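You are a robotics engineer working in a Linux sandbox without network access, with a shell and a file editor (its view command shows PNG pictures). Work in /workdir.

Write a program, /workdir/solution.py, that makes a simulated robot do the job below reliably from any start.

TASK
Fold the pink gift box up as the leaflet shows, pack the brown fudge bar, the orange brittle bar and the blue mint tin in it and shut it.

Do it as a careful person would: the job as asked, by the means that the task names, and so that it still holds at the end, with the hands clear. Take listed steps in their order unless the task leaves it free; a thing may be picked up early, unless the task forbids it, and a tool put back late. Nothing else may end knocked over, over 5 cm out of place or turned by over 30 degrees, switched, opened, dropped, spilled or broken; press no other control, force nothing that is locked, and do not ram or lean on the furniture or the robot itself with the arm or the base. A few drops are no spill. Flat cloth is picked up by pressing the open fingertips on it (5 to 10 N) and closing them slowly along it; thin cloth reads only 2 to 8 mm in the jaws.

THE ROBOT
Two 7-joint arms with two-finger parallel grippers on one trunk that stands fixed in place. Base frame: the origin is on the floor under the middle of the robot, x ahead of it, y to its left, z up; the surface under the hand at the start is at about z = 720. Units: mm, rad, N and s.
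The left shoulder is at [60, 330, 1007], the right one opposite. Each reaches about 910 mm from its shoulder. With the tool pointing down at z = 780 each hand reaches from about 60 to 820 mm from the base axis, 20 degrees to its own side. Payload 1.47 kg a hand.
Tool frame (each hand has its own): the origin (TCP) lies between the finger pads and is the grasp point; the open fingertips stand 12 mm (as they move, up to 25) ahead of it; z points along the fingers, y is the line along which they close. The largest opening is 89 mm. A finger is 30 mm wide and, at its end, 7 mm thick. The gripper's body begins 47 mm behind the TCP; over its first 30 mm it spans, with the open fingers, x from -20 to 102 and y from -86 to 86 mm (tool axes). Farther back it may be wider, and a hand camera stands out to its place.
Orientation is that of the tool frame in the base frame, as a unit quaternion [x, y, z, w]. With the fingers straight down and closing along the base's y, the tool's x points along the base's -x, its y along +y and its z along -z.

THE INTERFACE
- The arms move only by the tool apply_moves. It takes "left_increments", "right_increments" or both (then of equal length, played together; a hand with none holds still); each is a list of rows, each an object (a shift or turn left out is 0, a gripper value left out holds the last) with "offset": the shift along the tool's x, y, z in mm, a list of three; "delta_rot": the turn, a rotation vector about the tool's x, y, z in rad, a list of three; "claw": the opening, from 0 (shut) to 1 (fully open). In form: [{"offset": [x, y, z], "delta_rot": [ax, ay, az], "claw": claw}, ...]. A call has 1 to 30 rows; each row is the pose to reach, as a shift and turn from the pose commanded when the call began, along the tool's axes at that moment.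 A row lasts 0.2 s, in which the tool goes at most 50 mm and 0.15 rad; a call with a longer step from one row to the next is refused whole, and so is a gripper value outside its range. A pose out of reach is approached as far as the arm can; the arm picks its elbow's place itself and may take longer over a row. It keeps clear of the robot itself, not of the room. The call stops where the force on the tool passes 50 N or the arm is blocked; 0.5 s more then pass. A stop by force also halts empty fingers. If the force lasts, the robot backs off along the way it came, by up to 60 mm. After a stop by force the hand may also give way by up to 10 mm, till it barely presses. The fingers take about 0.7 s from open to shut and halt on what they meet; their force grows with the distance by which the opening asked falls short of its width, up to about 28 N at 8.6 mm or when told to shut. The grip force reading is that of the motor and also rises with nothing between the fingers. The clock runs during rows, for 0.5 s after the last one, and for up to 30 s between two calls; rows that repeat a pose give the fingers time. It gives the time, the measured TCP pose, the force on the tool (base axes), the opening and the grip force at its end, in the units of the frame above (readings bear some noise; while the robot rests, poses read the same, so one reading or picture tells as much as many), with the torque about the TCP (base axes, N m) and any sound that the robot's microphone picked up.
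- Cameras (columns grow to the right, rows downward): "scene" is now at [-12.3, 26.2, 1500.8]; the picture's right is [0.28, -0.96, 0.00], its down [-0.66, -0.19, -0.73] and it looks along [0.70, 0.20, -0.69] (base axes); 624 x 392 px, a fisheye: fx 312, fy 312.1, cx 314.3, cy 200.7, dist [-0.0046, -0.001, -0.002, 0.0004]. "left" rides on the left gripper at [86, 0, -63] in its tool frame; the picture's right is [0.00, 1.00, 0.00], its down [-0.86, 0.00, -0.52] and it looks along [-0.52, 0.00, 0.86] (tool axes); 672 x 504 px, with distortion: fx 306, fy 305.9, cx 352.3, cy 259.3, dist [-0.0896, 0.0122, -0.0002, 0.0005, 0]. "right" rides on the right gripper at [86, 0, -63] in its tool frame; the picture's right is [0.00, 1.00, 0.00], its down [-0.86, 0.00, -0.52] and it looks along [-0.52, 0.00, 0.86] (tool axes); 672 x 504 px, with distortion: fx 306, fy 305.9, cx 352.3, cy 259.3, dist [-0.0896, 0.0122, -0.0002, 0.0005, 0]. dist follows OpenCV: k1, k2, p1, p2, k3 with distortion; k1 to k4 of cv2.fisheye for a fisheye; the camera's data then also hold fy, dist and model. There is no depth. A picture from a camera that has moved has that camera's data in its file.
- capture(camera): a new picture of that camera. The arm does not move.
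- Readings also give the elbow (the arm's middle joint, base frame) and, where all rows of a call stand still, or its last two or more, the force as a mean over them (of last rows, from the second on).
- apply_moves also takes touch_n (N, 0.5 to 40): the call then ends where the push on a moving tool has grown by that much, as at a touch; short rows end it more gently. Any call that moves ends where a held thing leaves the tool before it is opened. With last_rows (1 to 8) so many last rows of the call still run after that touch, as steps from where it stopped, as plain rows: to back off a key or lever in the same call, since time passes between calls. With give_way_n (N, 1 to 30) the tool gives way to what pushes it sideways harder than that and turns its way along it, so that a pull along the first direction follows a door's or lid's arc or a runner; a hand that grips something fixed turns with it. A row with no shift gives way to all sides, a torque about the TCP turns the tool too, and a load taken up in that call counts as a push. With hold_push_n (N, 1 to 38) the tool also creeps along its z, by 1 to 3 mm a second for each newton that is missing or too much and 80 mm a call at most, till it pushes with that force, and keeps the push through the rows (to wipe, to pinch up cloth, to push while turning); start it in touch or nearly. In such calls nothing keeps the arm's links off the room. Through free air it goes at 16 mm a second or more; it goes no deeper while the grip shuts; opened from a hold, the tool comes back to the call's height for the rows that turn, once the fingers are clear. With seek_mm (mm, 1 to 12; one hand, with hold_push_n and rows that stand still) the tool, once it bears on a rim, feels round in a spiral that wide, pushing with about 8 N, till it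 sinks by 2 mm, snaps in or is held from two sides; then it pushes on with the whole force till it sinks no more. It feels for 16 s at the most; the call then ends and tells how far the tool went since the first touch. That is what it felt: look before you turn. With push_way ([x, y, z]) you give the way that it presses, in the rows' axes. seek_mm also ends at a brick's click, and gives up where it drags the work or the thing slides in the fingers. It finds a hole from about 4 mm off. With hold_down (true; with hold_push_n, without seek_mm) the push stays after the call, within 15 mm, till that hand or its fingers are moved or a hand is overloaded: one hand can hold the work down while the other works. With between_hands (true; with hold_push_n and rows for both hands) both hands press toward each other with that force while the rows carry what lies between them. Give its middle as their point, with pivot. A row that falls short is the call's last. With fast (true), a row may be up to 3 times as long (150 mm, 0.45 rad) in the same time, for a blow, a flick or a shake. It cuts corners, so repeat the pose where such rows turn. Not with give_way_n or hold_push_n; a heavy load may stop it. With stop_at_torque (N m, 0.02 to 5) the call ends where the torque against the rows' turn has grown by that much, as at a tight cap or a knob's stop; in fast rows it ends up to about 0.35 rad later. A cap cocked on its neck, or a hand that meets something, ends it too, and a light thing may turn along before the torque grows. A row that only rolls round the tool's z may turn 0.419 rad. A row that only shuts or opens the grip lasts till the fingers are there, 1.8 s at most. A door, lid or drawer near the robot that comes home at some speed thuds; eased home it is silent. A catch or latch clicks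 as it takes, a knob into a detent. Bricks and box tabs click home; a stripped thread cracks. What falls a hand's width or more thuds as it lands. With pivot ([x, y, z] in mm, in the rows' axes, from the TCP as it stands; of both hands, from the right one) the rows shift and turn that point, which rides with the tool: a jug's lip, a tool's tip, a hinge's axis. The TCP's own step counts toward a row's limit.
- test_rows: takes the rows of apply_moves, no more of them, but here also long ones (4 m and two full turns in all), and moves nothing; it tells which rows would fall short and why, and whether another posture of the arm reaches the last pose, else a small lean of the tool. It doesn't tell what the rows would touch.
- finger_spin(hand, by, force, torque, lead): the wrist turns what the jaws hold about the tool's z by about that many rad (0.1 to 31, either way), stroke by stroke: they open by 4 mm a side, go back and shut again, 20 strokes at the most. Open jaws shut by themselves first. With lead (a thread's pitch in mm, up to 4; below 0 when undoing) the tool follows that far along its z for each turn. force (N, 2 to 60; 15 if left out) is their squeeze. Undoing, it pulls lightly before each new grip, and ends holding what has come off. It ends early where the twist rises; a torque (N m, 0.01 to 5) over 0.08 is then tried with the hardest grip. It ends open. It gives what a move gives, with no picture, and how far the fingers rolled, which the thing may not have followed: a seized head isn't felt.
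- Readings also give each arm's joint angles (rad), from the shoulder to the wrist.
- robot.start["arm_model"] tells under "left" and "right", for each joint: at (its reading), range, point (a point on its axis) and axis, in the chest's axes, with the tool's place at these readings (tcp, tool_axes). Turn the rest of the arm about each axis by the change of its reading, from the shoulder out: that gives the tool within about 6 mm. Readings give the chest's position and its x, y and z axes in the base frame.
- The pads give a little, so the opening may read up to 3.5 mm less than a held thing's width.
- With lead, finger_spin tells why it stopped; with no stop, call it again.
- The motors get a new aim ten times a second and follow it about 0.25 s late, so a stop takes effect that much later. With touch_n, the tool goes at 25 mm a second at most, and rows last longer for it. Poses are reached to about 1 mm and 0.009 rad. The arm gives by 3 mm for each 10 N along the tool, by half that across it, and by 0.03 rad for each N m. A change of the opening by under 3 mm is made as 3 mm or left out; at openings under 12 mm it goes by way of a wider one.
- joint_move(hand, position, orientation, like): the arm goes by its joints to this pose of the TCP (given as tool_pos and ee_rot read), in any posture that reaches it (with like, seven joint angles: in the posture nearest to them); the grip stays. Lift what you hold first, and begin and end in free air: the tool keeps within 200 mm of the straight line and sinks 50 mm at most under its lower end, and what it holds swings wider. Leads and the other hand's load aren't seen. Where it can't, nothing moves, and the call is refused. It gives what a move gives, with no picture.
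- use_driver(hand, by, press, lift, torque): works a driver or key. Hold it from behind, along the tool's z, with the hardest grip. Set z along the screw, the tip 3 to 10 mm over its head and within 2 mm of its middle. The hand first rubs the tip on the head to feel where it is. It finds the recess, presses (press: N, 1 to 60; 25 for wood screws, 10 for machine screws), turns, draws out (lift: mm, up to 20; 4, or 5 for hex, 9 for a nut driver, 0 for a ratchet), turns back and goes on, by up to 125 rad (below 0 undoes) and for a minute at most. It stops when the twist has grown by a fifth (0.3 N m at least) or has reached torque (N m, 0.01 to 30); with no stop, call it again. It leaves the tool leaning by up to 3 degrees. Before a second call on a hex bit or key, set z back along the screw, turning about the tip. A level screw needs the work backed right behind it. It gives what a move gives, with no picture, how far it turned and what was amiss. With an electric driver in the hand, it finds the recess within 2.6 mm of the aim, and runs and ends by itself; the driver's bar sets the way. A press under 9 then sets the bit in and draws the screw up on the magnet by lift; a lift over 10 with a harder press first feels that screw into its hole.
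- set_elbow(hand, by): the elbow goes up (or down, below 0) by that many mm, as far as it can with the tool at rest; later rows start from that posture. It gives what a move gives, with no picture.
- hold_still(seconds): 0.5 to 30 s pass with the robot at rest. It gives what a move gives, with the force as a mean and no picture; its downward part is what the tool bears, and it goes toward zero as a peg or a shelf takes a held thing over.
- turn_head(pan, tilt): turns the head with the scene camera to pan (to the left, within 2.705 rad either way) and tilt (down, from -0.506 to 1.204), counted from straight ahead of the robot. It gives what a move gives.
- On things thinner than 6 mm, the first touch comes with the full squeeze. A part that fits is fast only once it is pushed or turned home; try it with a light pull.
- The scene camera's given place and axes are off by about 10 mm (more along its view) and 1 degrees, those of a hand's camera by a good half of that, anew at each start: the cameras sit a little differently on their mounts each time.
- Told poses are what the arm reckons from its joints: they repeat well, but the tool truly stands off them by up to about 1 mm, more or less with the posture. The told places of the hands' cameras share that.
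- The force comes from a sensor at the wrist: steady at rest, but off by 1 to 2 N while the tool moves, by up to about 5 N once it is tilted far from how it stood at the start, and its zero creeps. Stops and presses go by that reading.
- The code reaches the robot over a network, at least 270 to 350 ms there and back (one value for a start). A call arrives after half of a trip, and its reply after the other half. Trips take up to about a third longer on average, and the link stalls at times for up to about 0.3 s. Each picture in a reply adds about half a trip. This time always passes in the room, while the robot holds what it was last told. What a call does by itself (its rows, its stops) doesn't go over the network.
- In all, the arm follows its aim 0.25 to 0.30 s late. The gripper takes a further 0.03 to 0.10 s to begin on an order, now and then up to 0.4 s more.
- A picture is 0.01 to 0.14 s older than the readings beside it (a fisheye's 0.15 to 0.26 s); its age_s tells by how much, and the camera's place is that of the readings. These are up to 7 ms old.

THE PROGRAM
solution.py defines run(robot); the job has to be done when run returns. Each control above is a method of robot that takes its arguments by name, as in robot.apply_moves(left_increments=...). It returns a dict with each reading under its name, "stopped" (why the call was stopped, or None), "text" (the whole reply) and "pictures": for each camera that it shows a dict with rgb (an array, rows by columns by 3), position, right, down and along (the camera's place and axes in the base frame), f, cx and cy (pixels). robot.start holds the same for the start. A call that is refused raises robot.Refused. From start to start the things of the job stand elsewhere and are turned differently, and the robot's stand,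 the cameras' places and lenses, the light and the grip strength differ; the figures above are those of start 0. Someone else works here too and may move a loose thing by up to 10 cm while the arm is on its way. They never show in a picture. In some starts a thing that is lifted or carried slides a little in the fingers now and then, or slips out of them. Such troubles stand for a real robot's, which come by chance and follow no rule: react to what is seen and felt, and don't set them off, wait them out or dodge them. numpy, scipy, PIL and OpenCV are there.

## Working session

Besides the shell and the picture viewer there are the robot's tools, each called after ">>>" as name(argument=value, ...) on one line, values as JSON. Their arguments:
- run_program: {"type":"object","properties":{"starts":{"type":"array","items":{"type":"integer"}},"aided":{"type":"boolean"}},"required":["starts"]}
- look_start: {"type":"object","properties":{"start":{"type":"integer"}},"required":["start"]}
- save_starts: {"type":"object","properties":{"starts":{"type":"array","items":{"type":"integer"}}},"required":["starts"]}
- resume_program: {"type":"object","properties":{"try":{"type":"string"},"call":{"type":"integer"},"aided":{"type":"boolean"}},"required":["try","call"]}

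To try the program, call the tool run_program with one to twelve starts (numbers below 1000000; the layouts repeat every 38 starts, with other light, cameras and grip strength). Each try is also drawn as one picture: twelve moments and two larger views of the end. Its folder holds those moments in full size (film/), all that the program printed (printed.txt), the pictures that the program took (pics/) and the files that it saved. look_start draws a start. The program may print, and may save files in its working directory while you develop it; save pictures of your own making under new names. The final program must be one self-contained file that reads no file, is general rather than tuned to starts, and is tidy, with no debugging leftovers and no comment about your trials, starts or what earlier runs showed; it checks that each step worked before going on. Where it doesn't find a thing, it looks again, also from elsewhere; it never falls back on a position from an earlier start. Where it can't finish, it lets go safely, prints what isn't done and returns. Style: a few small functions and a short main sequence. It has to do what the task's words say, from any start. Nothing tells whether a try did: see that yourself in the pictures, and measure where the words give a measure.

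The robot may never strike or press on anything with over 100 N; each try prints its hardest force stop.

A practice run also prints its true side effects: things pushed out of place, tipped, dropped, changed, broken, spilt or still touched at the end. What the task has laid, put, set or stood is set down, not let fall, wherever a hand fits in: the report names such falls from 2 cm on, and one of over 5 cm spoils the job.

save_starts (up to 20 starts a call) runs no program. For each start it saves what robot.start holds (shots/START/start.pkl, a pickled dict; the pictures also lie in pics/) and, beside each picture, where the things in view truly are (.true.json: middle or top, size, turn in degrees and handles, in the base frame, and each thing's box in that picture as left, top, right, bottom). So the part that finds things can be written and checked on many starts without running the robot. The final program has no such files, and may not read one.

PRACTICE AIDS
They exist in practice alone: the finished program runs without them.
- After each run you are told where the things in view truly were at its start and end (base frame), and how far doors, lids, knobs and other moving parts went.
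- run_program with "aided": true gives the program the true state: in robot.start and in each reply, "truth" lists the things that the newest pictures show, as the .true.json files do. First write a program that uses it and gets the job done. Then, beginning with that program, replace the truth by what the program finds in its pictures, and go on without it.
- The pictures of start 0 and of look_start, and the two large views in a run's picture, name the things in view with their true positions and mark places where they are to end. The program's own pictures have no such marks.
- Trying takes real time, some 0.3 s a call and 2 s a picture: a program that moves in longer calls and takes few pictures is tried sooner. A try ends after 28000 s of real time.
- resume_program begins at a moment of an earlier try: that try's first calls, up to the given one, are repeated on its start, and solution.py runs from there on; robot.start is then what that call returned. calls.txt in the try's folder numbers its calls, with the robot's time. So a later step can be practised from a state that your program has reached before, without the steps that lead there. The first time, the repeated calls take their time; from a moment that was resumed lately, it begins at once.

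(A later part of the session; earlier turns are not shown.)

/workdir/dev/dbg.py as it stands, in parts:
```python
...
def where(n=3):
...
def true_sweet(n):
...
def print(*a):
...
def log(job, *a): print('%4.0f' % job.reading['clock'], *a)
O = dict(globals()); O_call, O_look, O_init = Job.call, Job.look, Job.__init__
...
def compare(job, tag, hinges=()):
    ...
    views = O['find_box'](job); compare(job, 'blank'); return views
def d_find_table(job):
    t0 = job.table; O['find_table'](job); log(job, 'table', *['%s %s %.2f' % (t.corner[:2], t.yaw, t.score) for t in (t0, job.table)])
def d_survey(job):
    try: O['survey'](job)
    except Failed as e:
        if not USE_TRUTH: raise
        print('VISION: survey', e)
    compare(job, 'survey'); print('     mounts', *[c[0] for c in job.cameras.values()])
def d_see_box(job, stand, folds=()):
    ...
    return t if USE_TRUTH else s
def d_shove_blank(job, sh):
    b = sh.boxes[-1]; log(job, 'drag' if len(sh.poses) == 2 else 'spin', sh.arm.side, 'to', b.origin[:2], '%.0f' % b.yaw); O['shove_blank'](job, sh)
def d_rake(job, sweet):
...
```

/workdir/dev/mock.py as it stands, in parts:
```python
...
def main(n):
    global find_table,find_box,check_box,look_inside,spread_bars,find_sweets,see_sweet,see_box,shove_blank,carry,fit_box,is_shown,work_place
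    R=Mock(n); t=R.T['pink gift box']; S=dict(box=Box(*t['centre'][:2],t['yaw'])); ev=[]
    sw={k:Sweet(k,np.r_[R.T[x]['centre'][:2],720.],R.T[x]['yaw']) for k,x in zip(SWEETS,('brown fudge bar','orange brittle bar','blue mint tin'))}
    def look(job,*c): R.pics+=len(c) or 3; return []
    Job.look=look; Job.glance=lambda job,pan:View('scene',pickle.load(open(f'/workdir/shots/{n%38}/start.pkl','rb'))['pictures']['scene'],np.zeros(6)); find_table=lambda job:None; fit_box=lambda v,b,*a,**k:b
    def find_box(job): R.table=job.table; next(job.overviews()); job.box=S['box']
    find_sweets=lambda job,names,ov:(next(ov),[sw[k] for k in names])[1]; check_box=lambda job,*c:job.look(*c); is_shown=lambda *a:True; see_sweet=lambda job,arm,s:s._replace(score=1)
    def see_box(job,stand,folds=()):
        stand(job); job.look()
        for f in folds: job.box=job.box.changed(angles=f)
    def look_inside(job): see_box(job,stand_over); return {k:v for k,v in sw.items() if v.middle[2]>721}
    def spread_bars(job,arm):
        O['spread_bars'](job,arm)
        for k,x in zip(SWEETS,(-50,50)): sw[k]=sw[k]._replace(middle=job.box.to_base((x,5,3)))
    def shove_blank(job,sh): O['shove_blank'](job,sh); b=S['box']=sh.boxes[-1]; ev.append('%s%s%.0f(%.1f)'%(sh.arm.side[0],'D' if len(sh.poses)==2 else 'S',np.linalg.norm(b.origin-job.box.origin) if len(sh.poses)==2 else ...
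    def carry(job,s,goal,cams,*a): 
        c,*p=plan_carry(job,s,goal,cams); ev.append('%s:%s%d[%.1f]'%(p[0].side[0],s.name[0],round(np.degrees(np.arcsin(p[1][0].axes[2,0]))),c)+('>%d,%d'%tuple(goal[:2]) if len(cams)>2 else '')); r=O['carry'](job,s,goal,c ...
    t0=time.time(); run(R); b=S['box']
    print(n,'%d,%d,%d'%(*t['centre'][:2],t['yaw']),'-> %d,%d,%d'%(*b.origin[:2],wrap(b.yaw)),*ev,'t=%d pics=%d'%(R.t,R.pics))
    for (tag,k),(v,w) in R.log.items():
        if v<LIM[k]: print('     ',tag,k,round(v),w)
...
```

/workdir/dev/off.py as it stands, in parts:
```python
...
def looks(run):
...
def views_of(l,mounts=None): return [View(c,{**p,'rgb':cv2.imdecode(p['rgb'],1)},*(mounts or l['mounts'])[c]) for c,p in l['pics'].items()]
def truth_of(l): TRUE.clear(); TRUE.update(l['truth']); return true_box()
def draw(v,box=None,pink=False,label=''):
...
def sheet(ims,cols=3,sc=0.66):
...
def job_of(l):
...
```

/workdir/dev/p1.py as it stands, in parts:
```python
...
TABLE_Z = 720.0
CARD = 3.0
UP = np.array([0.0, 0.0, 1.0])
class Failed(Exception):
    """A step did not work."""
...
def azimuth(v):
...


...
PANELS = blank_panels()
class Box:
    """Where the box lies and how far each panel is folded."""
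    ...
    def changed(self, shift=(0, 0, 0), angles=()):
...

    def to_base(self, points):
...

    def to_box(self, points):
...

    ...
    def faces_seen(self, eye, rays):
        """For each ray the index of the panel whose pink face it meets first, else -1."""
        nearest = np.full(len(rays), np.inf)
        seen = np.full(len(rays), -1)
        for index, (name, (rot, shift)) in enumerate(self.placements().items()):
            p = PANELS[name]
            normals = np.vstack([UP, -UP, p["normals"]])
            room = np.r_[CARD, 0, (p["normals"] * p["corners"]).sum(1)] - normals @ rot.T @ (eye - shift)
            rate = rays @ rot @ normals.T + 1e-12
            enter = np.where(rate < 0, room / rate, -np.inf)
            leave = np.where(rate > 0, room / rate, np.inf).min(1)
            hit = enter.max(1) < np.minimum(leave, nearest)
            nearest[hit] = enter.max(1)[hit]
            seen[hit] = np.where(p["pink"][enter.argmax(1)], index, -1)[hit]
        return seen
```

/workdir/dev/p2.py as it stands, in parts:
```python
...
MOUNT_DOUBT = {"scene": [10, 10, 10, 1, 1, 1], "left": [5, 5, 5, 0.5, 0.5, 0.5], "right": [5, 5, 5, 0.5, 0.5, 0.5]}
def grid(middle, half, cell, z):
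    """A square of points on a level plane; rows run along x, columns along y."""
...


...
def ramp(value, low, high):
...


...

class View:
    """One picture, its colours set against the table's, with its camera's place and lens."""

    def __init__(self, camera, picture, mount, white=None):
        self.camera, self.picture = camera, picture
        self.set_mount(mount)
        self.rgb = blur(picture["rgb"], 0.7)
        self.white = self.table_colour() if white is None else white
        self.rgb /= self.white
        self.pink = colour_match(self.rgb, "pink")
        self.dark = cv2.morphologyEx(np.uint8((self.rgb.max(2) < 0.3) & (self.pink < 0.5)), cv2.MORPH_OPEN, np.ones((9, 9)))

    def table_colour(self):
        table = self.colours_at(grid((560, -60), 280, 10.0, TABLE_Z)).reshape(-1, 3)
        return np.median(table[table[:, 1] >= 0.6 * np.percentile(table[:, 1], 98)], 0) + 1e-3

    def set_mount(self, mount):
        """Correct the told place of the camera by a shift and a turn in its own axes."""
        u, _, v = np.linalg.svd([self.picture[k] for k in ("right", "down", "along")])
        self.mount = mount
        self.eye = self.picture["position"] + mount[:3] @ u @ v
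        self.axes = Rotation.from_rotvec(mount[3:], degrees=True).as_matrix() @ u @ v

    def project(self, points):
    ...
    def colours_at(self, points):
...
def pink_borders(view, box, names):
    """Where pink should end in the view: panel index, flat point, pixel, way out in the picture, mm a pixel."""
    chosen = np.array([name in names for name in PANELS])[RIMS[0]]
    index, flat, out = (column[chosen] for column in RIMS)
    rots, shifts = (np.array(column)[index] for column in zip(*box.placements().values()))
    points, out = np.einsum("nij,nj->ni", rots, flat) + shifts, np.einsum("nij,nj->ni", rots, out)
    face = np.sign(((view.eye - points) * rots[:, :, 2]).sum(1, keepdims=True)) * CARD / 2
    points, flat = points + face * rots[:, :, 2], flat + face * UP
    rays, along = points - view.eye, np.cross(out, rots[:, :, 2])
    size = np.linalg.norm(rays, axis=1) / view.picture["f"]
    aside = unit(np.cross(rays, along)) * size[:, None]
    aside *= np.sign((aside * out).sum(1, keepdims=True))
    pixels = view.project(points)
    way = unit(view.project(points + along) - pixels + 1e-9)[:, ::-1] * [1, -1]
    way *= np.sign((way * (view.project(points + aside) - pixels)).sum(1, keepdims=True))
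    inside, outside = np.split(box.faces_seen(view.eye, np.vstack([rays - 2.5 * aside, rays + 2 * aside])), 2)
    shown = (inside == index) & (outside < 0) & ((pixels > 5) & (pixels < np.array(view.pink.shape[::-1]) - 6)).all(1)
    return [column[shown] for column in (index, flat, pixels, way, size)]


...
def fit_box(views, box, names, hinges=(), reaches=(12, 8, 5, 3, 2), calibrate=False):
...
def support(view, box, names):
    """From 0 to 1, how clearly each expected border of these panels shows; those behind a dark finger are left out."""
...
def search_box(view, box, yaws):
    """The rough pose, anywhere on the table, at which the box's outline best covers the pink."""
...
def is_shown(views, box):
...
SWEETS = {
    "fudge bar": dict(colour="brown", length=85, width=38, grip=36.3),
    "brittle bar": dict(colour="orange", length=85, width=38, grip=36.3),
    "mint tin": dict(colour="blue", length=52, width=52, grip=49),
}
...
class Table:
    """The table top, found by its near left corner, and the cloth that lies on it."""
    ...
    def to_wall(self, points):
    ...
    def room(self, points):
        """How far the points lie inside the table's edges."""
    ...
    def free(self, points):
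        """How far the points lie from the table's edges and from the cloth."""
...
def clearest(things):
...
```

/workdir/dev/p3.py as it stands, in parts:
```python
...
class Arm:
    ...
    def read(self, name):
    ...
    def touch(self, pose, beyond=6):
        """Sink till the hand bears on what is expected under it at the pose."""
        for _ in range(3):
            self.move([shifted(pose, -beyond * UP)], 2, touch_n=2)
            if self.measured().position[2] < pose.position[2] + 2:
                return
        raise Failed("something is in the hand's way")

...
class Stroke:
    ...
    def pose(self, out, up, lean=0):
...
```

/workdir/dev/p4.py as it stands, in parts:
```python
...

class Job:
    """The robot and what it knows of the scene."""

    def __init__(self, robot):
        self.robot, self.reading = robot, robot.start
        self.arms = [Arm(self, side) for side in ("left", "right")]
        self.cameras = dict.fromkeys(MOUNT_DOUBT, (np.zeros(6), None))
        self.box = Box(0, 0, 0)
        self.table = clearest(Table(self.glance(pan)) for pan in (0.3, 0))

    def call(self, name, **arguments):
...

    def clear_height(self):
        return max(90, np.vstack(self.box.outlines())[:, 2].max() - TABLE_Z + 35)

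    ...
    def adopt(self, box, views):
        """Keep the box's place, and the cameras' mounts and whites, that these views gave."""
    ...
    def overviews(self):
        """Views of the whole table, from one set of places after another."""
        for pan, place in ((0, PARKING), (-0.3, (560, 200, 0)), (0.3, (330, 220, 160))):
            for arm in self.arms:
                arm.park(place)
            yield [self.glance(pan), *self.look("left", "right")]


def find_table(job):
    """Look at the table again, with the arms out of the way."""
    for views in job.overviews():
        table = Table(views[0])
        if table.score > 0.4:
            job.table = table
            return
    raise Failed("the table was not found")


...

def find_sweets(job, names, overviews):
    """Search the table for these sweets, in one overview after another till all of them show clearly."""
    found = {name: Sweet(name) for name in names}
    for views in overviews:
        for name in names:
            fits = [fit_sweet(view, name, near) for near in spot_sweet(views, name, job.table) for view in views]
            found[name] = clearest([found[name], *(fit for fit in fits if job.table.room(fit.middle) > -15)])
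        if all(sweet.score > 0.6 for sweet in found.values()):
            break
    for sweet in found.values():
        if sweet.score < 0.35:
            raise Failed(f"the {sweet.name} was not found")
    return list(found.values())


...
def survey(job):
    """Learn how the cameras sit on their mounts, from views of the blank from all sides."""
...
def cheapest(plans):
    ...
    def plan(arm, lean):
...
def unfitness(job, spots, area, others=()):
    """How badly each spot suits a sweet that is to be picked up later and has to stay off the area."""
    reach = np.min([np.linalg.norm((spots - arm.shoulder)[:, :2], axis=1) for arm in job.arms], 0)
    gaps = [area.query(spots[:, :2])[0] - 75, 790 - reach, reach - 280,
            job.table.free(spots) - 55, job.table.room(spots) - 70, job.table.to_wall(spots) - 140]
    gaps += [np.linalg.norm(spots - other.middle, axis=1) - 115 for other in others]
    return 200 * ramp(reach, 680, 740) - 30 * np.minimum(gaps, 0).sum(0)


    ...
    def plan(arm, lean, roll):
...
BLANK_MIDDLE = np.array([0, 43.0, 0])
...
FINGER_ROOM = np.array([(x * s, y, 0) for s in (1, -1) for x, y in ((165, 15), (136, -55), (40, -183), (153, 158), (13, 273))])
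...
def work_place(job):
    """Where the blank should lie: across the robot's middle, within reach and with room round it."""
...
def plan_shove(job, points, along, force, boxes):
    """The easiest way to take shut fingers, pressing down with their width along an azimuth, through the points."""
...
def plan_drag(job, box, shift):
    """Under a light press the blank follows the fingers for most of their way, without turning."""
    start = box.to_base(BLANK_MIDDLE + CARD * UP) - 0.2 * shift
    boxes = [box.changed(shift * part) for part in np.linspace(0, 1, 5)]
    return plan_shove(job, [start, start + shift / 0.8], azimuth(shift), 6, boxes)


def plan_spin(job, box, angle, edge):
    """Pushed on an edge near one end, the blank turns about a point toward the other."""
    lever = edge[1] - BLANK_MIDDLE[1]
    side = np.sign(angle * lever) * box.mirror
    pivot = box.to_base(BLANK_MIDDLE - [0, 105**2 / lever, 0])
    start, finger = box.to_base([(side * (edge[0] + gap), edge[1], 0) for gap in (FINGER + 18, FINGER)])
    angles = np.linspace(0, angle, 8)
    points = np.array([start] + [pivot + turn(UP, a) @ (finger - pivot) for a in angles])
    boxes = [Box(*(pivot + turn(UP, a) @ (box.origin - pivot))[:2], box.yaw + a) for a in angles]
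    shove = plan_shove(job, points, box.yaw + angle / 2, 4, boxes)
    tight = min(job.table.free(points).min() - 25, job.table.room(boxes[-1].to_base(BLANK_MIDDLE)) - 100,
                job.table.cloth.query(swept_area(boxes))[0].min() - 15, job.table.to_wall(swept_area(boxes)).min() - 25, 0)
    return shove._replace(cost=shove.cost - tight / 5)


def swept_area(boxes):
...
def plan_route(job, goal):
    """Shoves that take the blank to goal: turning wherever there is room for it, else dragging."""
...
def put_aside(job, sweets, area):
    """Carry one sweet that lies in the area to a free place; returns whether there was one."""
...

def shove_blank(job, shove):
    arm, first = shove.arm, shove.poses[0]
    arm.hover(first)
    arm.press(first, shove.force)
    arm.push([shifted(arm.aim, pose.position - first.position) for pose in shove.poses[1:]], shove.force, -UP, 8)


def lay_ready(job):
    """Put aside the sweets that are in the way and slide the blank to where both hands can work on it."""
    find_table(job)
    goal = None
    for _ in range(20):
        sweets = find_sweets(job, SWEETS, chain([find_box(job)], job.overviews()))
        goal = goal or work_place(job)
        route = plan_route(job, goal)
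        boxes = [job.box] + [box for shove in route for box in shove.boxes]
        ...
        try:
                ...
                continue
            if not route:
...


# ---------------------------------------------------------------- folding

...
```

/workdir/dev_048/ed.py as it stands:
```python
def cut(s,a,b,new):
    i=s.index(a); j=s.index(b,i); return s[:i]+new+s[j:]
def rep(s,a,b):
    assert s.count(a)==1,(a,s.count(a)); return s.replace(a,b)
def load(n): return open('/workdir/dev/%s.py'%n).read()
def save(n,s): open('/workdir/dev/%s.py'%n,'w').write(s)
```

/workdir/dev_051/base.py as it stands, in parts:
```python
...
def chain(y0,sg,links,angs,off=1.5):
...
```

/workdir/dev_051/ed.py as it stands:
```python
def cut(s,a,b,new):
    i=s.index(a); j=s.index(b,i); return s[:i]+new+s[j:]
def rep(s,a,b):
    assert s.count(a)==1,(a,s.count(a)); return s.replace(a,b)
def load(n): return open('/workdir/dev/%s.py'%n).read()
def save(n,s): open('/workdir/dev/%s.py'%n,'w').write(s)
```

```bash
cd /workdir; head -16 runs/052_start56/log.txt | cut -c1-120; echo; grep -v -E "sweets|^Trying|rake" runs/052_start67/log.txt | cut -c1-110 | head -24; grep -E "lower|pick_up" runs/052_start67/trace.txt | head -7 | cut -c1-190; echo; grep -E "touch" runs/052_start51/trace.txt | sed -n 3,9p | cut -c1-190
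```

```text
  15 table [303.8 234.3] -7.0 0.76 [303.8 234.3] -7.0 0.82
  18 blank [ 589. -183.] -63.0 err [ 1.5 -5.5] 0.1
  54 sweets f0.83[-5.  1.] b0.82[-7. -1.] m0.50[-13.  -2.]
  54 spin right to [580.1 -92.4] 247
  82 blank [584. -83.] -109.0 err [ 1.2 -5.2] -0.4
  82 sweets f0.81[-6.  2.] b0.82[-7. -1.] m0.81[-6. -1.]
  82 spin right to [642.8 -16.8] 561
 113 blank [652. -13.] -155.0 err [ 1.5 -2. ] -0.2
 113 sweets f0.80[-3.  2.] b0.80[-4.  1.] m0.79[-3. -1.]
 113 spin left to [695.4  -1.8] 900
 139 blank [702.  -2.] -177.0 err [ 2.2 -0.4] -0.4
 139 sweets f0.82[-2.  0.] b0.82[-5.  0.] m0.81[ 0. -2.]
 139 drag left to [530.7 -19.8] 1263
Trying again to lay the blank ready: out of reach
 146 blank [702.  -2.] -177.0 err [2.4 0. ] -0.4
 146 sweets f0.84[-2.  0.] b0.82[-5.  0.] m0.80[-1. -2.]

  15 table [333.8 254.3] -7.0 0.78 [328.8 254.3] -7.0 0.77
  17 blank [ 552. -246.] -50.0 err [-10.8  -6.1] -0.3
  49 see fudge bar 0.59 left [440.  80. 720.] err [ 10. -14.   0.] 1.0
  84 blank [ 552. -246.] -50.0 err [-10.8   1.6] -0.0
 114 see fudge bar 0.53 left [453.  70. 720.] err [ 14. -11.   0.] 2.0
 150 blank [ 552. -246.] -50.0 err [-10.9   4.5] -0.0
 179 see fudge bar 0.82 left [458.  64. 720.] err [ 14. -11.   0.] 0.0
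 213 blank [ 552. -246.] -50.0 err [-11.    6.2] 0.0
 243 see fudge bar 0.85 left [478.  66. 720.] err [ 14. -11.   0.] 1.0
 277 blank [ 552. -246.] -50.0 err [-5.6  9.7] 0.2
 307 see fudge bar 0.85 left [501.  71. 720.] err [ 1. -7.  0.] 0.0
 314 see fudge bar 0.80 left [501.  71. 720.] err [ 3. -6.  0.] 0.0
 320 inhand fudge bar [ 0.4  0.3 -2.9]
 340 blank [ 552. -246.] -50.0 err [-5.6  9.4] 0.2
 370 see brittle bar 0.76 right [ 351. -233.  720.] err [-5. -7.  0.] 1.0
 377 see brittle bar 0.15 right [ 318. -316.  720.] err [32. 38.  0.] 10.0
 392 blank [ 552. -246.] -50.0 err [-6.7  9.3] 0.1
 438 see mint tin 0.68 right [ 766. -290.  720.] err [-11.   0.   0.] 0.0
 444 see mint tin 0.87 right [ 766. -290.  720.] err [-11.   0.   0.] 0.0
 449 inhand mint tin [ 7.8 -0.5  3.9]
 466 blank [ 552. -246.] -50.0 err [-9.1 10.1] 0.1
 502 spin right to [ 648.8 -285.1] 360
 543 blank [ 657. -291.] -3.0 err [-3.3 -4.6] 0.5
 558 spin right to [ 674.3 -295.5] 365
  47   carry/pick_up/hover l [350.7 133.6 101.8] F[ 0.2  0.1 -0.5] w88.9/0   q[ 0.5  0.1  0.   2.3 -0.   0.7  0.8] z[-0.2 -0.2  0.4]
  49   carry/pick_up/glide l [350.2 134.5  74.2] F[-0.4  0.2  0.1] w61.9/0   q[0.5 0.2 0.  2.3 0.  0.7 0.7] z[-0.2  0.  -0.1]
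  50   carry/pick_up/glide l [323.1 113.7  53.9] F[0.3 0.3 0.1] w61.9/0   q[ 0.6  0.3  0.   2.2 -0.   0.6  0.8] z[ 0.2 -0.2  0. ]
  55   carry/pick_up/lower l [322.1 113.5  16. ] F[-0.1 -0.1  0.9] w61.9/0 touch  q[ 0.6  0.4  0.   2.2 -0.   0.5  0.8] z[0.2 0.2 0.1]
  56   carry/pick_up/glide l [323.5 113.9  51.4] F[-0.4 -0.   0.1] w44.8/0   q[ 0.5  0.3  0.1  2.2 -0.   0.6  0.8] z[0.2 0.2 0.1]
  60   carry/pick_up/lower l [322.8 114.1  16.3] F[0.4 0.2 0.4] w44.8/0 touch  q[ 0.5  0.4  0.   2.2 -0.   0.5  0.8] z[ 0.4 -0.1  0.2]
  70   carry/rake/lower l [404.8  84.8   4.8] F[ 0.4  0.2 -0.2] w0.0/21   q[ 0.6  0.2  0.   2.5 -0.   0.4  0.1] z[0.2 0.  0.1]

 181   shove_blank/press/touch r [-10.9  58.6   4.8] F[-0.   0.1  0.4] w0.0/16 touch  q[ 0.1  0.7 -0.   1.7  0.   0.7  1.1] z[-0.1 -0.2  0.3]
 206   shove_blank/press/touch r [ 8.8 36.5  4.8] F[ 0.  -0.3  0.7] w0.0/17 touch  q[ 0.5  0.6  0.   1.9 -0.   0.6  1.1] z[ 0.1 -0.2 -0.1]
 264   holding/press/touch l [ 35.3 -10.    2.9] F[-0.2 -0.2  0.4] w0.0/17 touch  q[ 0.5  0.5  0.1  2.   0.8  0.5 -1.8] z[-0.3 -0.3 -0.1]
 272   feel_edge/feel_table/touch r [-129.5   15.4    2. ] F[-0.1  0.3  0.3] w0.0/19 touch  q[ 0.4  1.   0.   1.2 -0.   1.   0.5] z[-0.1 -0.1  0. ]
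 273   feel_edge/feel_table/touch r [-129.1   15.3    2. ] F[-0.   0.2  0.2] w0.0/19 touch  q[ 0.4  1.   0.   1.2 -0.   1.   0.5] z[-0.1 -0.1  0. ]
 274   feel_edge/feel_table/touch r [-129.8   15.2    2. ] F[0.3 0.  1. ] w0.0/18 touch  q[ 0.4  1.   0.   1.2 -0.   1.   0.5] z[-0.1 -0.1  0. ]
 302   holding/press/touch l [ 34.9 -10.4   3. ] F[0.1 0.2 0.5] w0.0/17 touch  q[ 0.5  0.5  0.1  2.   0.8  0.5 -1.8] z[-0.1 -0.3 -0.1]
```

```bash
cd /workdir && cat runs/05[12]_*/trace.txt runs/048*/trace.txt | grep "feel_table/touch" | sed -E 's/.*touch [lr] \[([^]]*)\].*/\1/' | awk '{print $3}' | sort -n | uniq -c | tr '\n' ';' | tr -s ' '; cat > /tmp/t.py <<'E'
exec(open('/workdir/dev/off.py').read())
L=looks('052_start67')
for i,l in enumerate(L):
    if i in (4,6,12,20,30,40): print(i,l['tag'],*[m[0] for m in l['mounts'].values()])
I=[i for i,l in enumerate(L) if 'survey' in l['tag']][:7]; print(I)
V=[views_of(L[i])[0] for i in I]; b=truth_of(L[I[0]]); print([v.white for v in V[:5]])
box=fit_box(V,Box(*L[I[0]]['box']),PANELS,reaches=(16,12,8,5,3,2,2),calibrate=True); print(b.to_box(box.origin),[round(support(v,box,PANELS).mean(),2) for v in V],[V[i].mount for i in (0,1,4)])
sheet([draw(V[i],box) for i in (0,1,4)]+[draw(V[i],None,True) for i in (0,1,4)],3,0.6)
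E
python3 /tmp/t.py
```

```text
 1 -1.7; 1 -1.5; 1 -1.2; 1 -1.1; 1 -1.; 1 -0.5; 2 -0.4; 6 -0.3; 9 -0.2; 16 -0.1; 11 -0.; 9 0.; 29 0.1; 18 0.2; 17 0.3; 10 0.4; 9 0.5; 11 0.6; 3 0.7; 1 0.8; 2 0.9; 1 1.; 3 1.1; 1 1.3; 1 1.4; 1 1.7; 1 1.8; 4 2.; 1 2.1; 1 2.2;4 lay_ready/find_box/overviews/glance [0. 0. 0. 0. 0. 0.] [0. 0. 0. 0. 0. 0.] [0. 0. 0. 0. 0. 0.]
6 lay_ready/find_sweets/overviews/glance [ -8.1   2.  -12.2  -0.7   0.5   0.8] [ 1.7  1.4 -0.3  0.1 -0.2  0.2] [-4.2 -5.7 -3.6 -0.6  0.8  0. ]
12 run/lay_ready/find_box/overviews [ -8.1   2.  -12.2  -0.7   0.5   0.8] [ 1.7  1.4 -0.3  0.1 -0.2  0.2] [-4.2 -5.7 -3.6 -0.6  0.8  0. ]
20 lay_ready/find_sweets/overviews/glance [-9.5 -0.8 -9.1 -0.8  0.8  1.1] [-0.4 -1.8 -0.1 -0.1  0.  -0.2] [-3.  -0.1  0.2 -0.4  0.5  0. ]
30 run/lay_ready/find_sweets/overviews [-9.7 -1.1 -8.3 -0.9  0.8  1.2] [ 0.2 -1.6  0.2 -0.1 -0.  -0.1] [-2.7  1.   1.1 -0.4  0.5  0. ]
40 run/lay_ready/put_aside/carry [-12.1  -0.4 -10.   -0.9   1.    1.2] [-6.1  4.6 -3.9  0.5  0.7 -0. ] [ 1.6  2.5  1.4 -0.4  0.3  0.2]
[84, 85, 86, 87, 88, 89, 90]
[array([235.9, 225.1, 208.3], dtype=float32), array([247.6, 226.2, 210.4], dtype=float32), array([247.6, 226.2, 210.4], dtype=float32), array([247.6, 226.2, 210.4], dtype=float32), array([254.5, 254.3, 254. ], dtype=float32)]
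[-0.   0.3  0. ] [np.float32(0.66), np.float32(0.61), np.float32(0.65), np.float32(0.57), np.float32(0.39), np.float32(0.25), np.float32(0.5)] [array([ -5.7,   6. , -18.1,  -0.8,   1.2,   0.6]), array([ 0.9, -6.8, -0.5, -0.4,  0.1, -0.5]), array([-12.1,   5.8,  -7.2,  -0.1,   0.8,  -0.5])]
```

View /workdir/pics/m.png

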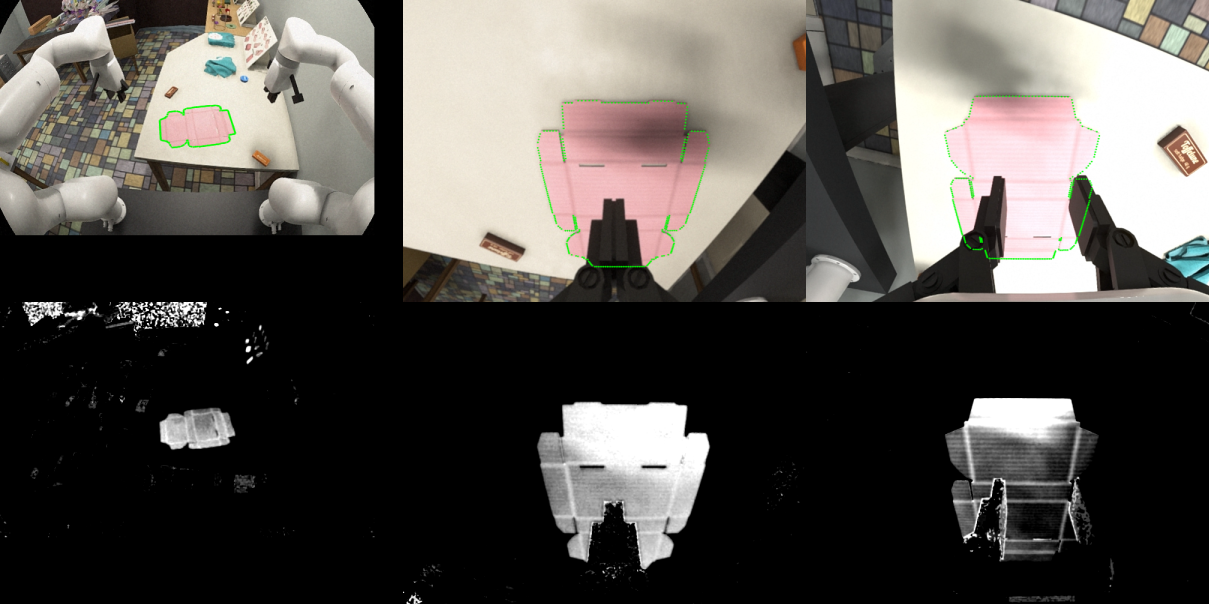

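```bash
cd /workdir && grep -A9 -m1 -B3 "not under" runs/052_start51/log.txt | cut -c1-120; cat > /tmp/t.py <<'E'
exec(open('/workdir/dev/off.py').read())
for run in ('052_start67','051_start57','052_start51'):
  L=looks(run); I=[i for i,l in enumerate(L) if 'survey' in l['tag']][:7]; b=truth_of(L[I[0]])
  for i in (I[2],I[5]):
    v=views_of(L[i])[0]; raw=lambda *p:np.int32(v.colours_at(b.to_base([[p]]))[0,0]*v.white)
    print(run[-2:],v.camera,np.int32(v.white),'pink',raw(60,170,3),raw(-60,170,3),raw(-100,0,3),raw(0,-120,3),'table',raw(130,170,0),raw(-130,170,0),raw(-140,0,0),raw(0,-170,0))
ims=[]
for i,l in enumerate(L):
    if 'carry/check_box' in l['tag']:
        v=views_of(l); b0=Box(*l['box']); b=fit_box(v,b0,PANELS); s=support(v[0],b,PANELS); print(i,len(s),round(s.mean(),2),b0.to_box(b.origin),round(b.yaw-b0.yaw,1),truth_of(l).to_box(b0.origin)); ims.append(draw(v[0],b))
sheet(ims[2:5],3,0.55)
E
python3 /tmp/t.py
```

```text
 992 inside f0.74[-47.   5.]0 t[-50.   6.   3.] b0.77[49.  8.]0 t[49.  9.  3.]
1019 sweets m0.64[ 3. -2.]
1026 see mint tin 0.26 right [ 762. -305.  720.] err [ 7. -2.  0.] 0.0
Trying again to pack the mint tin: the mint tin is not under the hand
1037 look_inside [542. -24.] 176.0 err [0.1 1.5] 0.2
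1037 inside f0.69[-47.   5.]0 t[-50.   6.   3.] b0.72[49.  9.]0 t[49.  9.  3.]
1042 sweets m0.78[4. 0.]
1050 see mint tin 0.90 right [ 762. -305.  720.] err [2. 1. 0.] 0.0
1057 see mint tin 0.79 right [ 762. -305.  720.] err [1. 1. 0.] 0.0
Trying again to pack the mint tin: the box has moved
1089 look_inside [542. -24.] 176.0 err [0.1 1.5] 0.2
1089 inside f0.73[-47.   5.]0 t[-50.   6.   3.] b0.76[49.  9.]0 t[49.  9.  3.]
1115 sweets m0.53[ 8. -8.]
67 right [247 226 210] pink [253 192 194] [254 198 200] [239 173 175] [237 172 173] table [242 222 205] [253 243 226] [248 238 220] [237 229 209]
67 left [254 254 253] pink [210 152 156] [225 166 171] [254 254 254] [254 252 254] table [64 59 55] [254 254 254] [253 253 253] [254 254 254]
57 left [237 216 188] pink [213 155 147] [213 158 152] [203 140 132] [191 129 123] table [202 183 156] [206 191 165] [209 195 172] [189 169 144]
57 right [254 253 220] pink [165 107 101] [242 162 154] [254 210 200] [254 214 205] table [194 174 147] [254 239 207] [254 254 236] [254 254 226]
51 left [179 164 150] pink [175 126 128] [177 128 131] [174 127 129] [163 118 120] table [155 149 136] [165 159 146] [176 170 157] [152 148 135]
51 right [195 180 167] pink [130  91  94] [189 135 141] [226 165 170] [231 169 174] table [142 139 125] [215 208 194] [228 222 205] [218 211 197]
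61 129 0.93 [-0.1  0.2  0. ] 0.2 [0.2 1.5 0. ]
68 142 0.75 [-0.8 -3.2  0. ] -0.0 [0.2 1.7 0. ]
84 161 0.34 [ 1.3 -1.9  0. ] 1.7 [0.1 1.5 0. ]
94 166 0.34 [ 1.5 -2.2  0. ] 1.7 [0.1 1.5 0. ]
104 100 0.7 [-0.8 -2.5  0. ] 0.3 [0.2 1.7 0. ]
```

View /workdir/pics/m.png

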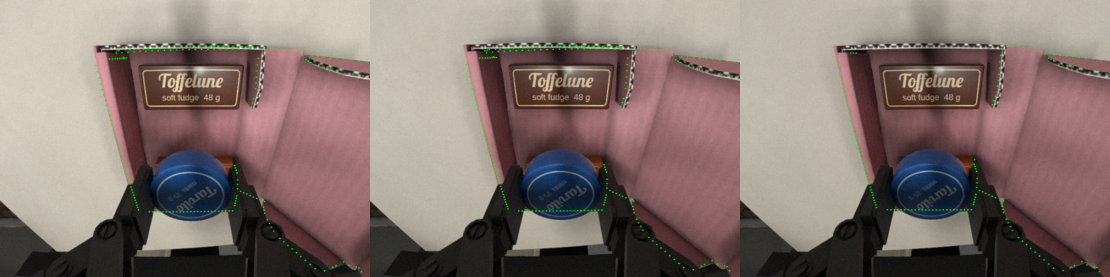

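```bash
cd /workdir && cp -r dev dev_052 && cat > /tmp/e.py <<'E'
exec(open('/workdir/dev/ed.py').read())
s=load('p1')
s=rep(s,'''        """For each ray the index of the panel whose pink face it meets first, else -1."""
        nearest = np.full(len(rays), np.inf)
        seen = np.full(len(rays), -1)
''','''        """For each ray the index of the panel that it meets first, else -1, and whether that is pink there."""
        nearest, seen, pink = (np.full(len(rays), value) for value in (np.inf, -1, False))
''')
s=rep(s,'''            nearest[hit] = enter.max(1)[hit]
            seen[hit] = np.where(p["pink"][enter.argmax(1)], index, -1)[hit]
        return seen
''','''            nearest[hit], seen[hit], pink[hit] = enter.max(1)[hit], index, p["pink"][enter.argmax(1)[hit]]
        return seen, pink
''')
save('p1',s)
s=load('p2')
s=rep(s,'''    inside, outside = np.split(box.faces_seen(view.eye, np.vstack([rays - 2.5 * aside, rays + 2 * aside])), 2)
    shown = (inside == index) & (outside < 0) & ((pixels > 5) & (pixels < np.array(view.pink.shape[::-1]) - 6)).all(1)
''','''    seen, pink = (a.reshape(2, -1) for a in box.faces_seen(view.eye, np.vstack([rays - 2.5 * aside, rays + 2 * aside])))
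    shown = (seen[0] == index) & pink[0] & ((seen[1] == index) | (seen[1] < 0)) & ~pink[1]
    shown &= ((pixels > 5) & (pixels < np.array(view.pink.shape[::-1]) - 6)).all(1)
''')
s=rep(s,'''class View:''','''def balance(rgb, white):
    """The picture with the table as white, and a guess for over-exposed channels: pink also shows in blue over green."""
    clipped, rgb = ramp(rgb, 240, 250), rgb / white
    guess = np.repeat(rgb.max(2, keepdims=True), 3, 2)
    guess[..., 0] = np.maximum(guess[..., 0], rgb[..., 1] + 3 * (rgb[..., 2] - rgb[..., 1]) * (1 - clipped[..., 1]))
    return np.float32(rgb + clipped * (guess - rgb))


class View:''')
s=rep(s,'self.rgb /= self.white','self.rgb = balance(self.rgb, self.white)')
s=cut(s,'''        table = self.colours_at(grid((560''','''    def set_mount''','''        table = self.colours_at(grid((560, -60), 280, 10.0, TABLE_Z)).reshape(-1, 3) + 1e-3
        table = table[table[:, 1] >= 0.6 * np.percentile(table[:, 1], 98)]
        tints = table / table[:, 1:2]
        exposed = table.max(1) <= max(245, np.percentile(table.max(1), 2))
        return np.median(tints[exposed], 0) * np.median(table[:, 1])

''')
save('p2',s)
s=load('p3'); s=rep(s,'pose.position[2] + 2:','pose.position[2] + 2.6:'); save('p3',s)
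s=load('p4')
s=rep(s,'(0.3, (330, 220, 160))','(0.3, (450, 160, 110))')
s=cut(s,'def find_table','def find_sweets','''def look_round(job):
    """Find the table and the blank, and from all overviews of the blank how the cameras roughly sit on their mounts."""
    views = [view for overview in job.overviews() for view in overview]
    job.table = clearest(Table(view) for view in views if view.camera == "scene")
    box = fit_box(views, search_box(views[0], job.box, range(0, 360, 4)), PANELS, reaches=WIDE_SEARCH, calibrate=True)
    if job.table.score < 0.4 or not is_shown(views, box):
        raise Failed("the table and the blank were not found")
    job.adopt(box, views[::-1])


def find_box(job):
    """Search the table for the box, as far folded as it is; returns the views that show it."""
    yaws = job.box.yaw + (np.arange(-60, 61, 4) if any(job.box.angles.values()) else np.arange(-180, 180, 4))
    for views in job.overviews():
        box = fit_box(views, search_box(views[0], job.box, yaws), PANELS, reaches=WIDE_SEARCH)
        if is_shown(views, box):
            job.box = box
            return views
    raise Failed("the box was not found")


''')
s=rep(s,'''looking

class Job''','''looking

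WIDE_SEARCH = 30, 30, 20, 12, 8, 5, 3, 2


class Job''')
s=cut(s,'''    start = box.to_base(BLANK_MIDDLE + CARD * UP)''','def plan_spin','''    def plan(spot):
        start = box.to_base(BLANK_MIDDLE + spot) - 0.2 * shift
        shove = plan_shove(job, [start, start + shift / 0.8], azimuth(shift), 6, boxes)
        return shove._replace(cost=shove.cost + np.linalg.norm(spot) / 100)

    boxes = [box.changed(shift * part) for part in np.linspace(0, 1, 5)]
    return cheapest(map(plan, product((-30, 0, 30), (-45, 0, 110), [CARD])))


''')
s=cut(s,'''    tight = min(job.table.free(points)''','''    return shove._replace(cost=shove.cost - tight''','''    middle, area = boxes[-1].to_base(BLANK_MIDDLE), swept_area(boxes)
    tight = min(0, job.table.free(points).min() - 25, job.table.room(middle) - 100, 660 - job.reach(middle),
                job.table.cloth.query(area)[0].min() - 15, job.table.to_wall(area).min() - 25)
''')
s=rep(s,'''    reach = np.min([np.linalg.norm((spots - arm.shoulder)[:, :2], axis=1) for arm in job.arms], 0)
''','''    reach = job.reach(spots)
''')
s=rep(s,'''    def clear_height(self):''','''    def reach(self, points):
        """How far the points lie from the nearer shoulder."""
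        return np.min([np.linalg.norm((points - arm.shoulder)[..., :2], axis=-1) for arm in self.arms], 0)

    def clear_height(self):''')
s=cut(s,'def lay_ready','# ---------------------------------------------------------------- folding','''def work_toward(job, goal):
    """Put one sweet aside that is in the blank's way, or else shove the blank once; returns whether that was needed."""
    sweets = find_sweets(job, SWEETS, chain([find_box(job)], job.overviews()))
    route = plan_route(job, goal)
    boxes = [job.box] + [box for shove in route for box in shove.boxes]
    fingers = [pose.position for shove in route for pose in shove.poses]
    if put_aside(job, sweets, np.vstack([swept_area(boxes), boxes[-1].to_base(FINGER_ROOM), *fingers])):
        return True
    if route:
        shove_blank(route[0])
    return bool(route)


def lay_ready(job):
    """Slide the blank to where both hands can work on it, with the sweets out of the way."""
    goal = None
    for _ in range(24):
        try:
            if goal is None:
                look_round(job)
                goal = work_place(job)
            if not work_toward(job, goal):
                return survey(job)
        except Failed as reason:
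            print(f"Trying again to lay the blank ready: {reason}")
    raise Failed("could not lay the blank ready")


''')
s=rep(s,'def shove_blank(job, shove):','def shove_blank(shove):')
save('p4',s)
s=load('dbg')
s=cut(s,'def d_find_table','def d_survey','''def d_look_round(job):
    t0 = job.table; O['look_round'](job); log(job, 'table', *['%s %s %.2f' % (t.corner[:2], t.yaw, t.score) for t in (t0, job.table)]); compare(job, 'round'); print('     mounts', *[job.cameras[c][0] for c in MOUNT_DOUBT])
''')
s=rep(s,"print('     mounts', *[c[0] for c in job.cameras.values()])","print('     mounts', *[job.cameras[c][0] for c in MOUNT_DOUBT])")
s=rep(s,"def d_shove_blank(job, sh):\n    b =","def d_shove_blank(sh):\n    job = sh.arm.job; b ="); s=rep(s,"O['shove_blank'](job, sh)","O['shove_blank'](sh)")
save('dbg',s)
s=load('mock')
s=rep(s,"global find_table,","global look_round,"); s=rep(s,"find_table=lambda job:None","look_round=lambda job:(find_box(job),list(job.overviews()))")
s=rep(s,"def shove_blank(job,sh): O['shove_blank'](job,sh); b=S['box']=sh.boxes[-1];","def shove_blank(sh): job=sh.arm.job; O['shove_blank'](sh); b=S['box']=sh.boxes[-1].changed(np.random.randn(3)*[7,7,3]*float(os.environ.get('NOISE',0)));")
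s=rep(s,"S=dict(box=Box(*t['centre'][:2],t['yaw']))","S=dict(box=Box(*t['centre'][:2],t['yaw']).changed(np.random.randn(3)*[7,7,1]*float(os.environ.get('NOISE',0))))")
save('mock',s)
E
python3 /tmp/e.py; cat dev/tv3.py; cat > dev/tv6.py <<'E'
"whites, calibration from overviews, survey support, table, sweets: per run"
exec(open('/workdir/dev/off.py').read())
import os
for run in sorted(os.listdir('/workdir/runs'))[int(sys.argv[1])::2]:
    if not any(run.startswith(a) for a in sys.argv[2:]): continue
    L=looks(run); Z=dict.fromkeys(MOUNT_DOUBT,(np.zeros(6),None))
    I=[i for i,l in enumerate(L) if 'survey' in l['tag']][-7:]; first=next(i for i,l in enumerate(L) if 'overviews' in l['tag']); b=truth_of(L[first])
    V=[]; seen=set()
    for l in L[first:I[0]]:
        if 'overviews' not in l['tag'] or np.linalg.norm(truth_of(l).origin-b.origin)>2: break
        for v in views_of(l,Z):
            k=(v.camera,*np.round(v.axes[2]*5),*np.round(v.eye/60))
            if k not in seen: seen.add(k); V.append(v)
    box=fit_box(V,search_box(V[0],Box(0,0,0),range(0,360,4)),PANELS,reaches=WIDE_SEARCH,calibrate=True); tb=clearest(Table(v) for v in V if v.camera=='scene')
    C={v.camera:(v.mount,v.white) for v in V[::-1]}; truth_of(L[first])
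    job=job_of(L[I[0]]); job.table=tb; S=find_sweets(job,SWEETS,[V[i:i+3] for i in range(0,len(V),3)])
    W=[views_of(L[i],C)[0] for i in I]; b2=fit_box(W,Box(*L[I[0]]['box']),PANELS,reaches=(16,12,8,5,3,2,2),calibrate=True)
    def err(v):
        p=v.eye+v.axes[2]*190; m=v.mount; a=v.project(p); v.set_mount(C[v.camera][0]); e=np.linalg.norm(v.project(p)-a)*190/306; v.set_mount(m); return round(e,1)
    def tint(v):
        c=v.colours_at(b2.to_base([[(x,y,0) for x in(-140,140) for y in range(-100,200,20)]]))[0]; c=c[c[:,1]>.5]; return round(100*float(np.median((c[:,0]-c[:,1])/(c[:,0]+c[:,1]))))
    print(run[-2:],len(V),'t%.2f'%tb.score,b.to_box(box.origin)[:2],'err',err(W[1]),err(W[4]),'tint',*[tint(W[i]) for i in (0,2,5)],'sup',*['%d'%(100*support(v,b2,PANELS).mean()) for v in W],*['%s%.2f/%d'%(s.name[0],s.score,np.linalg.norm((s.middle-true_sweet(s.name).middle)[:2])) for s in S],truth_of(L[I[0]]).to_box(b2.origin)[:2],flush=True)
    pickle.dump({v.camera:(v.mount,v.white) for v in W},open(f'/workdir/runs/{run}/cams.pkl','wb'))
E
(python3 dev/tv6.py 0 052 051_start5 051_start43 > /tmp/a1.txt 2>&1 & python3 dev/tv6.py 1 052 051_start5 051_start43 > /tmp/a2.txt 2>&1; wait); cat /tmp/a1.txt /tmp/a2.txt
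```

```text
exec(open('/workdir/dev/off.py').read())
def wanted_for(tag,t,prev):
    ch=lambda n: abs(t.angles[n]-prev.angles[n])
    if 'stand_back' not in tag and 'achieve' not in tag: return {}
    if 'fold_sides' in tag:
        s='near' if t.angles['near side']>5 else 'far'; return {s+' side':95,s+' front ear':-42,s+' back ear':-42}
    if 'fold_ears' in tag:
        e='front' if t.angles['near front ear']>0 else 'back'; return {f'near {e} ear':85,f'far {e} ear':85}
    if 'fold_front' in tag: return {'front':89,'top':80,'inner':99}
    if 'fold_lid' in tag: return {'flap':55} if t.angles['flap']>5 else {'near wing':95} if prev.angles['far wing']>5 else {'far wing':95}
    if 'raise_lid' in tag: return {'back':33,'lid':23}
    if 'shut_box' in tag: return {'back':87,'lid':95,'flap':85}
    return {}
for run in sys.argv[1:]:
    L=[l for l in looks(run) if 'see_box' in l['tag']]
    box=prev=truth_of(L[0]); print('==',run); worst=np.zeros(3)
    for l in L:
        t=truth_of(l); V=views_of(l); w=wanted_for(l['tag'],t,prev); t0=time.time()
        old=box; box=read_folds(V,box,[{n:a for n,a in w.items() if s in n} for s in ('near','far')] if len(w)==2 and 'ear' in str(w) else [w] if w else [])
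        e=np.r_[t.to_box(box.origin)[:2],wrap(box.yaw-t.yaw)]; sh=np.concatenate([support(v,box,PANELS) for v in V]).mean()
        off=np.concatenate([support(v,fit_box(V,box.changed((40,30,10)),PANELS),PANELS) for v in V]).mean() if w else 0
        if not w: worst=np.maximum(worst,abs(e))
        bad=[n for n in w if abs(box.angles[n]-t.angles[n])>4]
        if bad or abs(e).max()>2 or sh<.6 or off>.25: print('%4d'%l['t'],e,'%.2f/%.2f'%(sh,off),'| BAD' if bad else '',brief(box,bad),'true' if bad else '',brief(t,bad))
        prev=t
        if 'stand_back' not in l['tag']: box=old
        if box.angles['front']>70: box=box.changed(angles={'front':89,'top':80,'inner':99,'near front ear':90,'far front ear':90})
    print('worst',worst)
Traceback (most recent call last):
  File "/workdir/dev/tv6.py", line 9, in <module>
    for l in L[first:I[0]]:
                     ~^^^
IndexError: list index out of range
59 3 t0.75 [ 1.7 -0.8] err 2.3 4.6 tint 0 0 0 sup 96 87 89 83 91 86 92 f0.75/3 b0.82/3 m0.83/2 [-0.8  0. ]
51 3 t0.74 [0.6 0.9] err 3.5 2.2 tint 0 0 0 sup 96 84 87 87 91 88 89 f0.83/2 b0.82/1 m0.79/1 [0.8 1.3]
53 3 t0.78 [-0.1 -3.4] err 1.2 3.6 tint 0 0 0 sup 96 78 90 84 91 88 96 f0.74/4 b0.86/4 m0.86/5 [-0.3  0.1]
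55 3 t0.78 [1.4 1.6] err 1.7 2.2 tint 0 0 0 sup 96 84 86 84 90 88 92 f0.81/1 b0.81/0 m0.78/3 [0.5 0.3]
58 3 t0.77 [-3.3  0.4] err 4.0 2.7 tint 0 0 0 sup 97 89 88 83 88 83 87 f0.84/2 b0.83/3 m0.87/4 [ 0.2 -0.4]
64 3 t0.72 [-2.3 -1.8] err 2.5 1.1 tint 1 0 0 sup 91 75 84 75 86 83 86 f0.84/3 b0.81/2 m0.80/2 [1.2 0.6]
66 3 t0.73 [-3.5  1.6] err 2.6 2.1 tint 0 0 0 sup 97 87 89 86 90 87 85 f0.80/5 b0.75/4 m0.81/5 [0.1 0.1]
```

```bash
cd /workdir && sed -i "s/^    V=\[\]; seen=set()/    if not I: continue\n    V=[]; seen=set()/" dev/tv6.py && (python3 dev/tv6.py 0 052 051_start5 051_start43 048_start61 048_start74 > /tmp/a1.txt 2>&1 & NOISE=1 ARMS=5 python3 dev/mock.py 18 18 18 18 29 29 33 12 > /tmp/a2.txt 2>&1; wait); cat /tmp/a1.txt; cat /tmp/a2.txt | grep -v 'wall.*overviews/park/hover:l' | uniq | cut -c1-170
```

```text
61 3 t0.76 [ 2.6 -0.9] err 5.2 1.4 tint 0 0 0 sup 97 77 82 84 86 89 88 f0.81/2 b0.81/1 m0.74/1 [-1.3  0.2]
74 3 t0.76 [-4.5 -1.6] err 3.3 6.9 tint 0 0 0 sup 97 85 87 83 90 89 86 f0.85/2 b0.77/5 m0.84/8 [-0.5  0.5]
57 3 t0.76 [-1.5 -5.1] err 6.7 6.1 tint 1 0 0 sup 90 68 77 67 88 91 89 f0.81/8 b0.60/10 m0.71/8 [-0.2  0.4]
52 3 t0.78 [-3.5  0.6] err 3.0 3.0 tint 0 0 0 sup 97 87 87 86 82 83 83 f0.79/4 b0.84/4 m0.78/5 [-0.1 -0.1]
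54 9 t0.82 [0.1 0.8] err 1.8 0.4 tint 0 0 0 sup 94 84 85 81 89 85 89 f0.82/2 b0.81/1 m0.51/14 [-0.3  0.8]
60 3 t0.77 [-2. -4.] err 3.5 5.9 tint 0 0 0 sup 95 84 85 86 86 84 88 f0.82/5 b0.80/4 m0.72/2 [0.4 0.4]
65 3 t0.73 [-4.9 -1.9] err 3.2 4.5 tint 0 0 0 sup 93 87 85 84 86 84 79 f0.79/8 b0.72/5 m0.71/5 [-0.1  0.6]
67 6 t0.78 [ 0.3 -5.6] err 4.8 10.9 tint 0 0 0 sup 74 81 85 74 70 71 55 f0.78/11 b0.69/9 m0.74/7 [0.3 0. ]
18 589,-183,-63 -> 523,-18,177 r:f0[-0.2]>440,-370 rS-49(-0.1) rS-50(-0.0) rD148(-0.0) lS-17(-0.0) rD22(-0.0) r:f0[-0.2] r:b0[-0.1] r:m20[0.3] t=1025 pics=102
18 589,-183,-63 -> 529,-16,175 r:f0[-0.2]>440,-370 rS-54(-0.1) rD124(-0.0) r:b0[-0.3]>330,-410 rS-48(1.1) rS-10(-0.2) rD105(-0.1) r:f0[-0.2] r:b0[-0.1] r:m20[0.3] t=1058 
18 589,-183,-63 -> 540,-20,178 r:f0[-0.2]>450,-360 rS-51(-0.1) rS-49(0.2) rD133(-0.0) rS-19(-0.2) rD46(-0.1) r:f0[-0.2] r:b0[-0.1] r:m20[0.3] t=1026 pics=102
18 589,-183,-63 -> 520,-20,-175 r:f0[-0.2]>440,-370 rS-48(-0.1) rS-54(0.0) rD140(-0.0) rS-15(-0.2) rD15(0.0) r:f0[-0.2] r:b0[-0.1] r:m20[0.3] t=1026 pics=102
29 552,-246,-50 -> 517,6,3 l:f0[-0.0]>720,90 r:b0[-0.3]>690,-390 r:m20[0.2]>790,-330 rS52(-0.2) rD172(0.0) lD62(0.1) l:f0[0.0] r:b0[-0.2] r:m20[0.3] t=1038 pics=102
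29 552,-246,-50 -> 526,-2,0 l:f0[-0.0]>720,90 r:b0[-0.3]>350,-370 rS48(-0.1) rD176(0.0) lD45(0.1) l:f0[0.0] r:b0[-0.2] r:m0[-0.1] t=999 pics=100
33 532,-515,-37 -> 490,-100,167 r:f0[-0.2]>310,-550 r:b0[-0.3]>710,-190 r:m20[0.0]>830,-330 rS-45(-0.3) rD166(-0.5) rS-52(-0.4) rS-44(-0.5) rS-15(-0.6) rD170(-0.2) rD51(-
12 521,-462,98 -> 526,-15,-178 r:f20[0.5]>320,50 r:b0[-0.1]>730,-110 rD156(0.0) rS49(-0.3) rS28(-0.1) rD155(-0.1) rD71(-0.0) rS-4(-0.2) l:f0[0.1] r:b0[0.0] r:m0[-0.1] t=1
```

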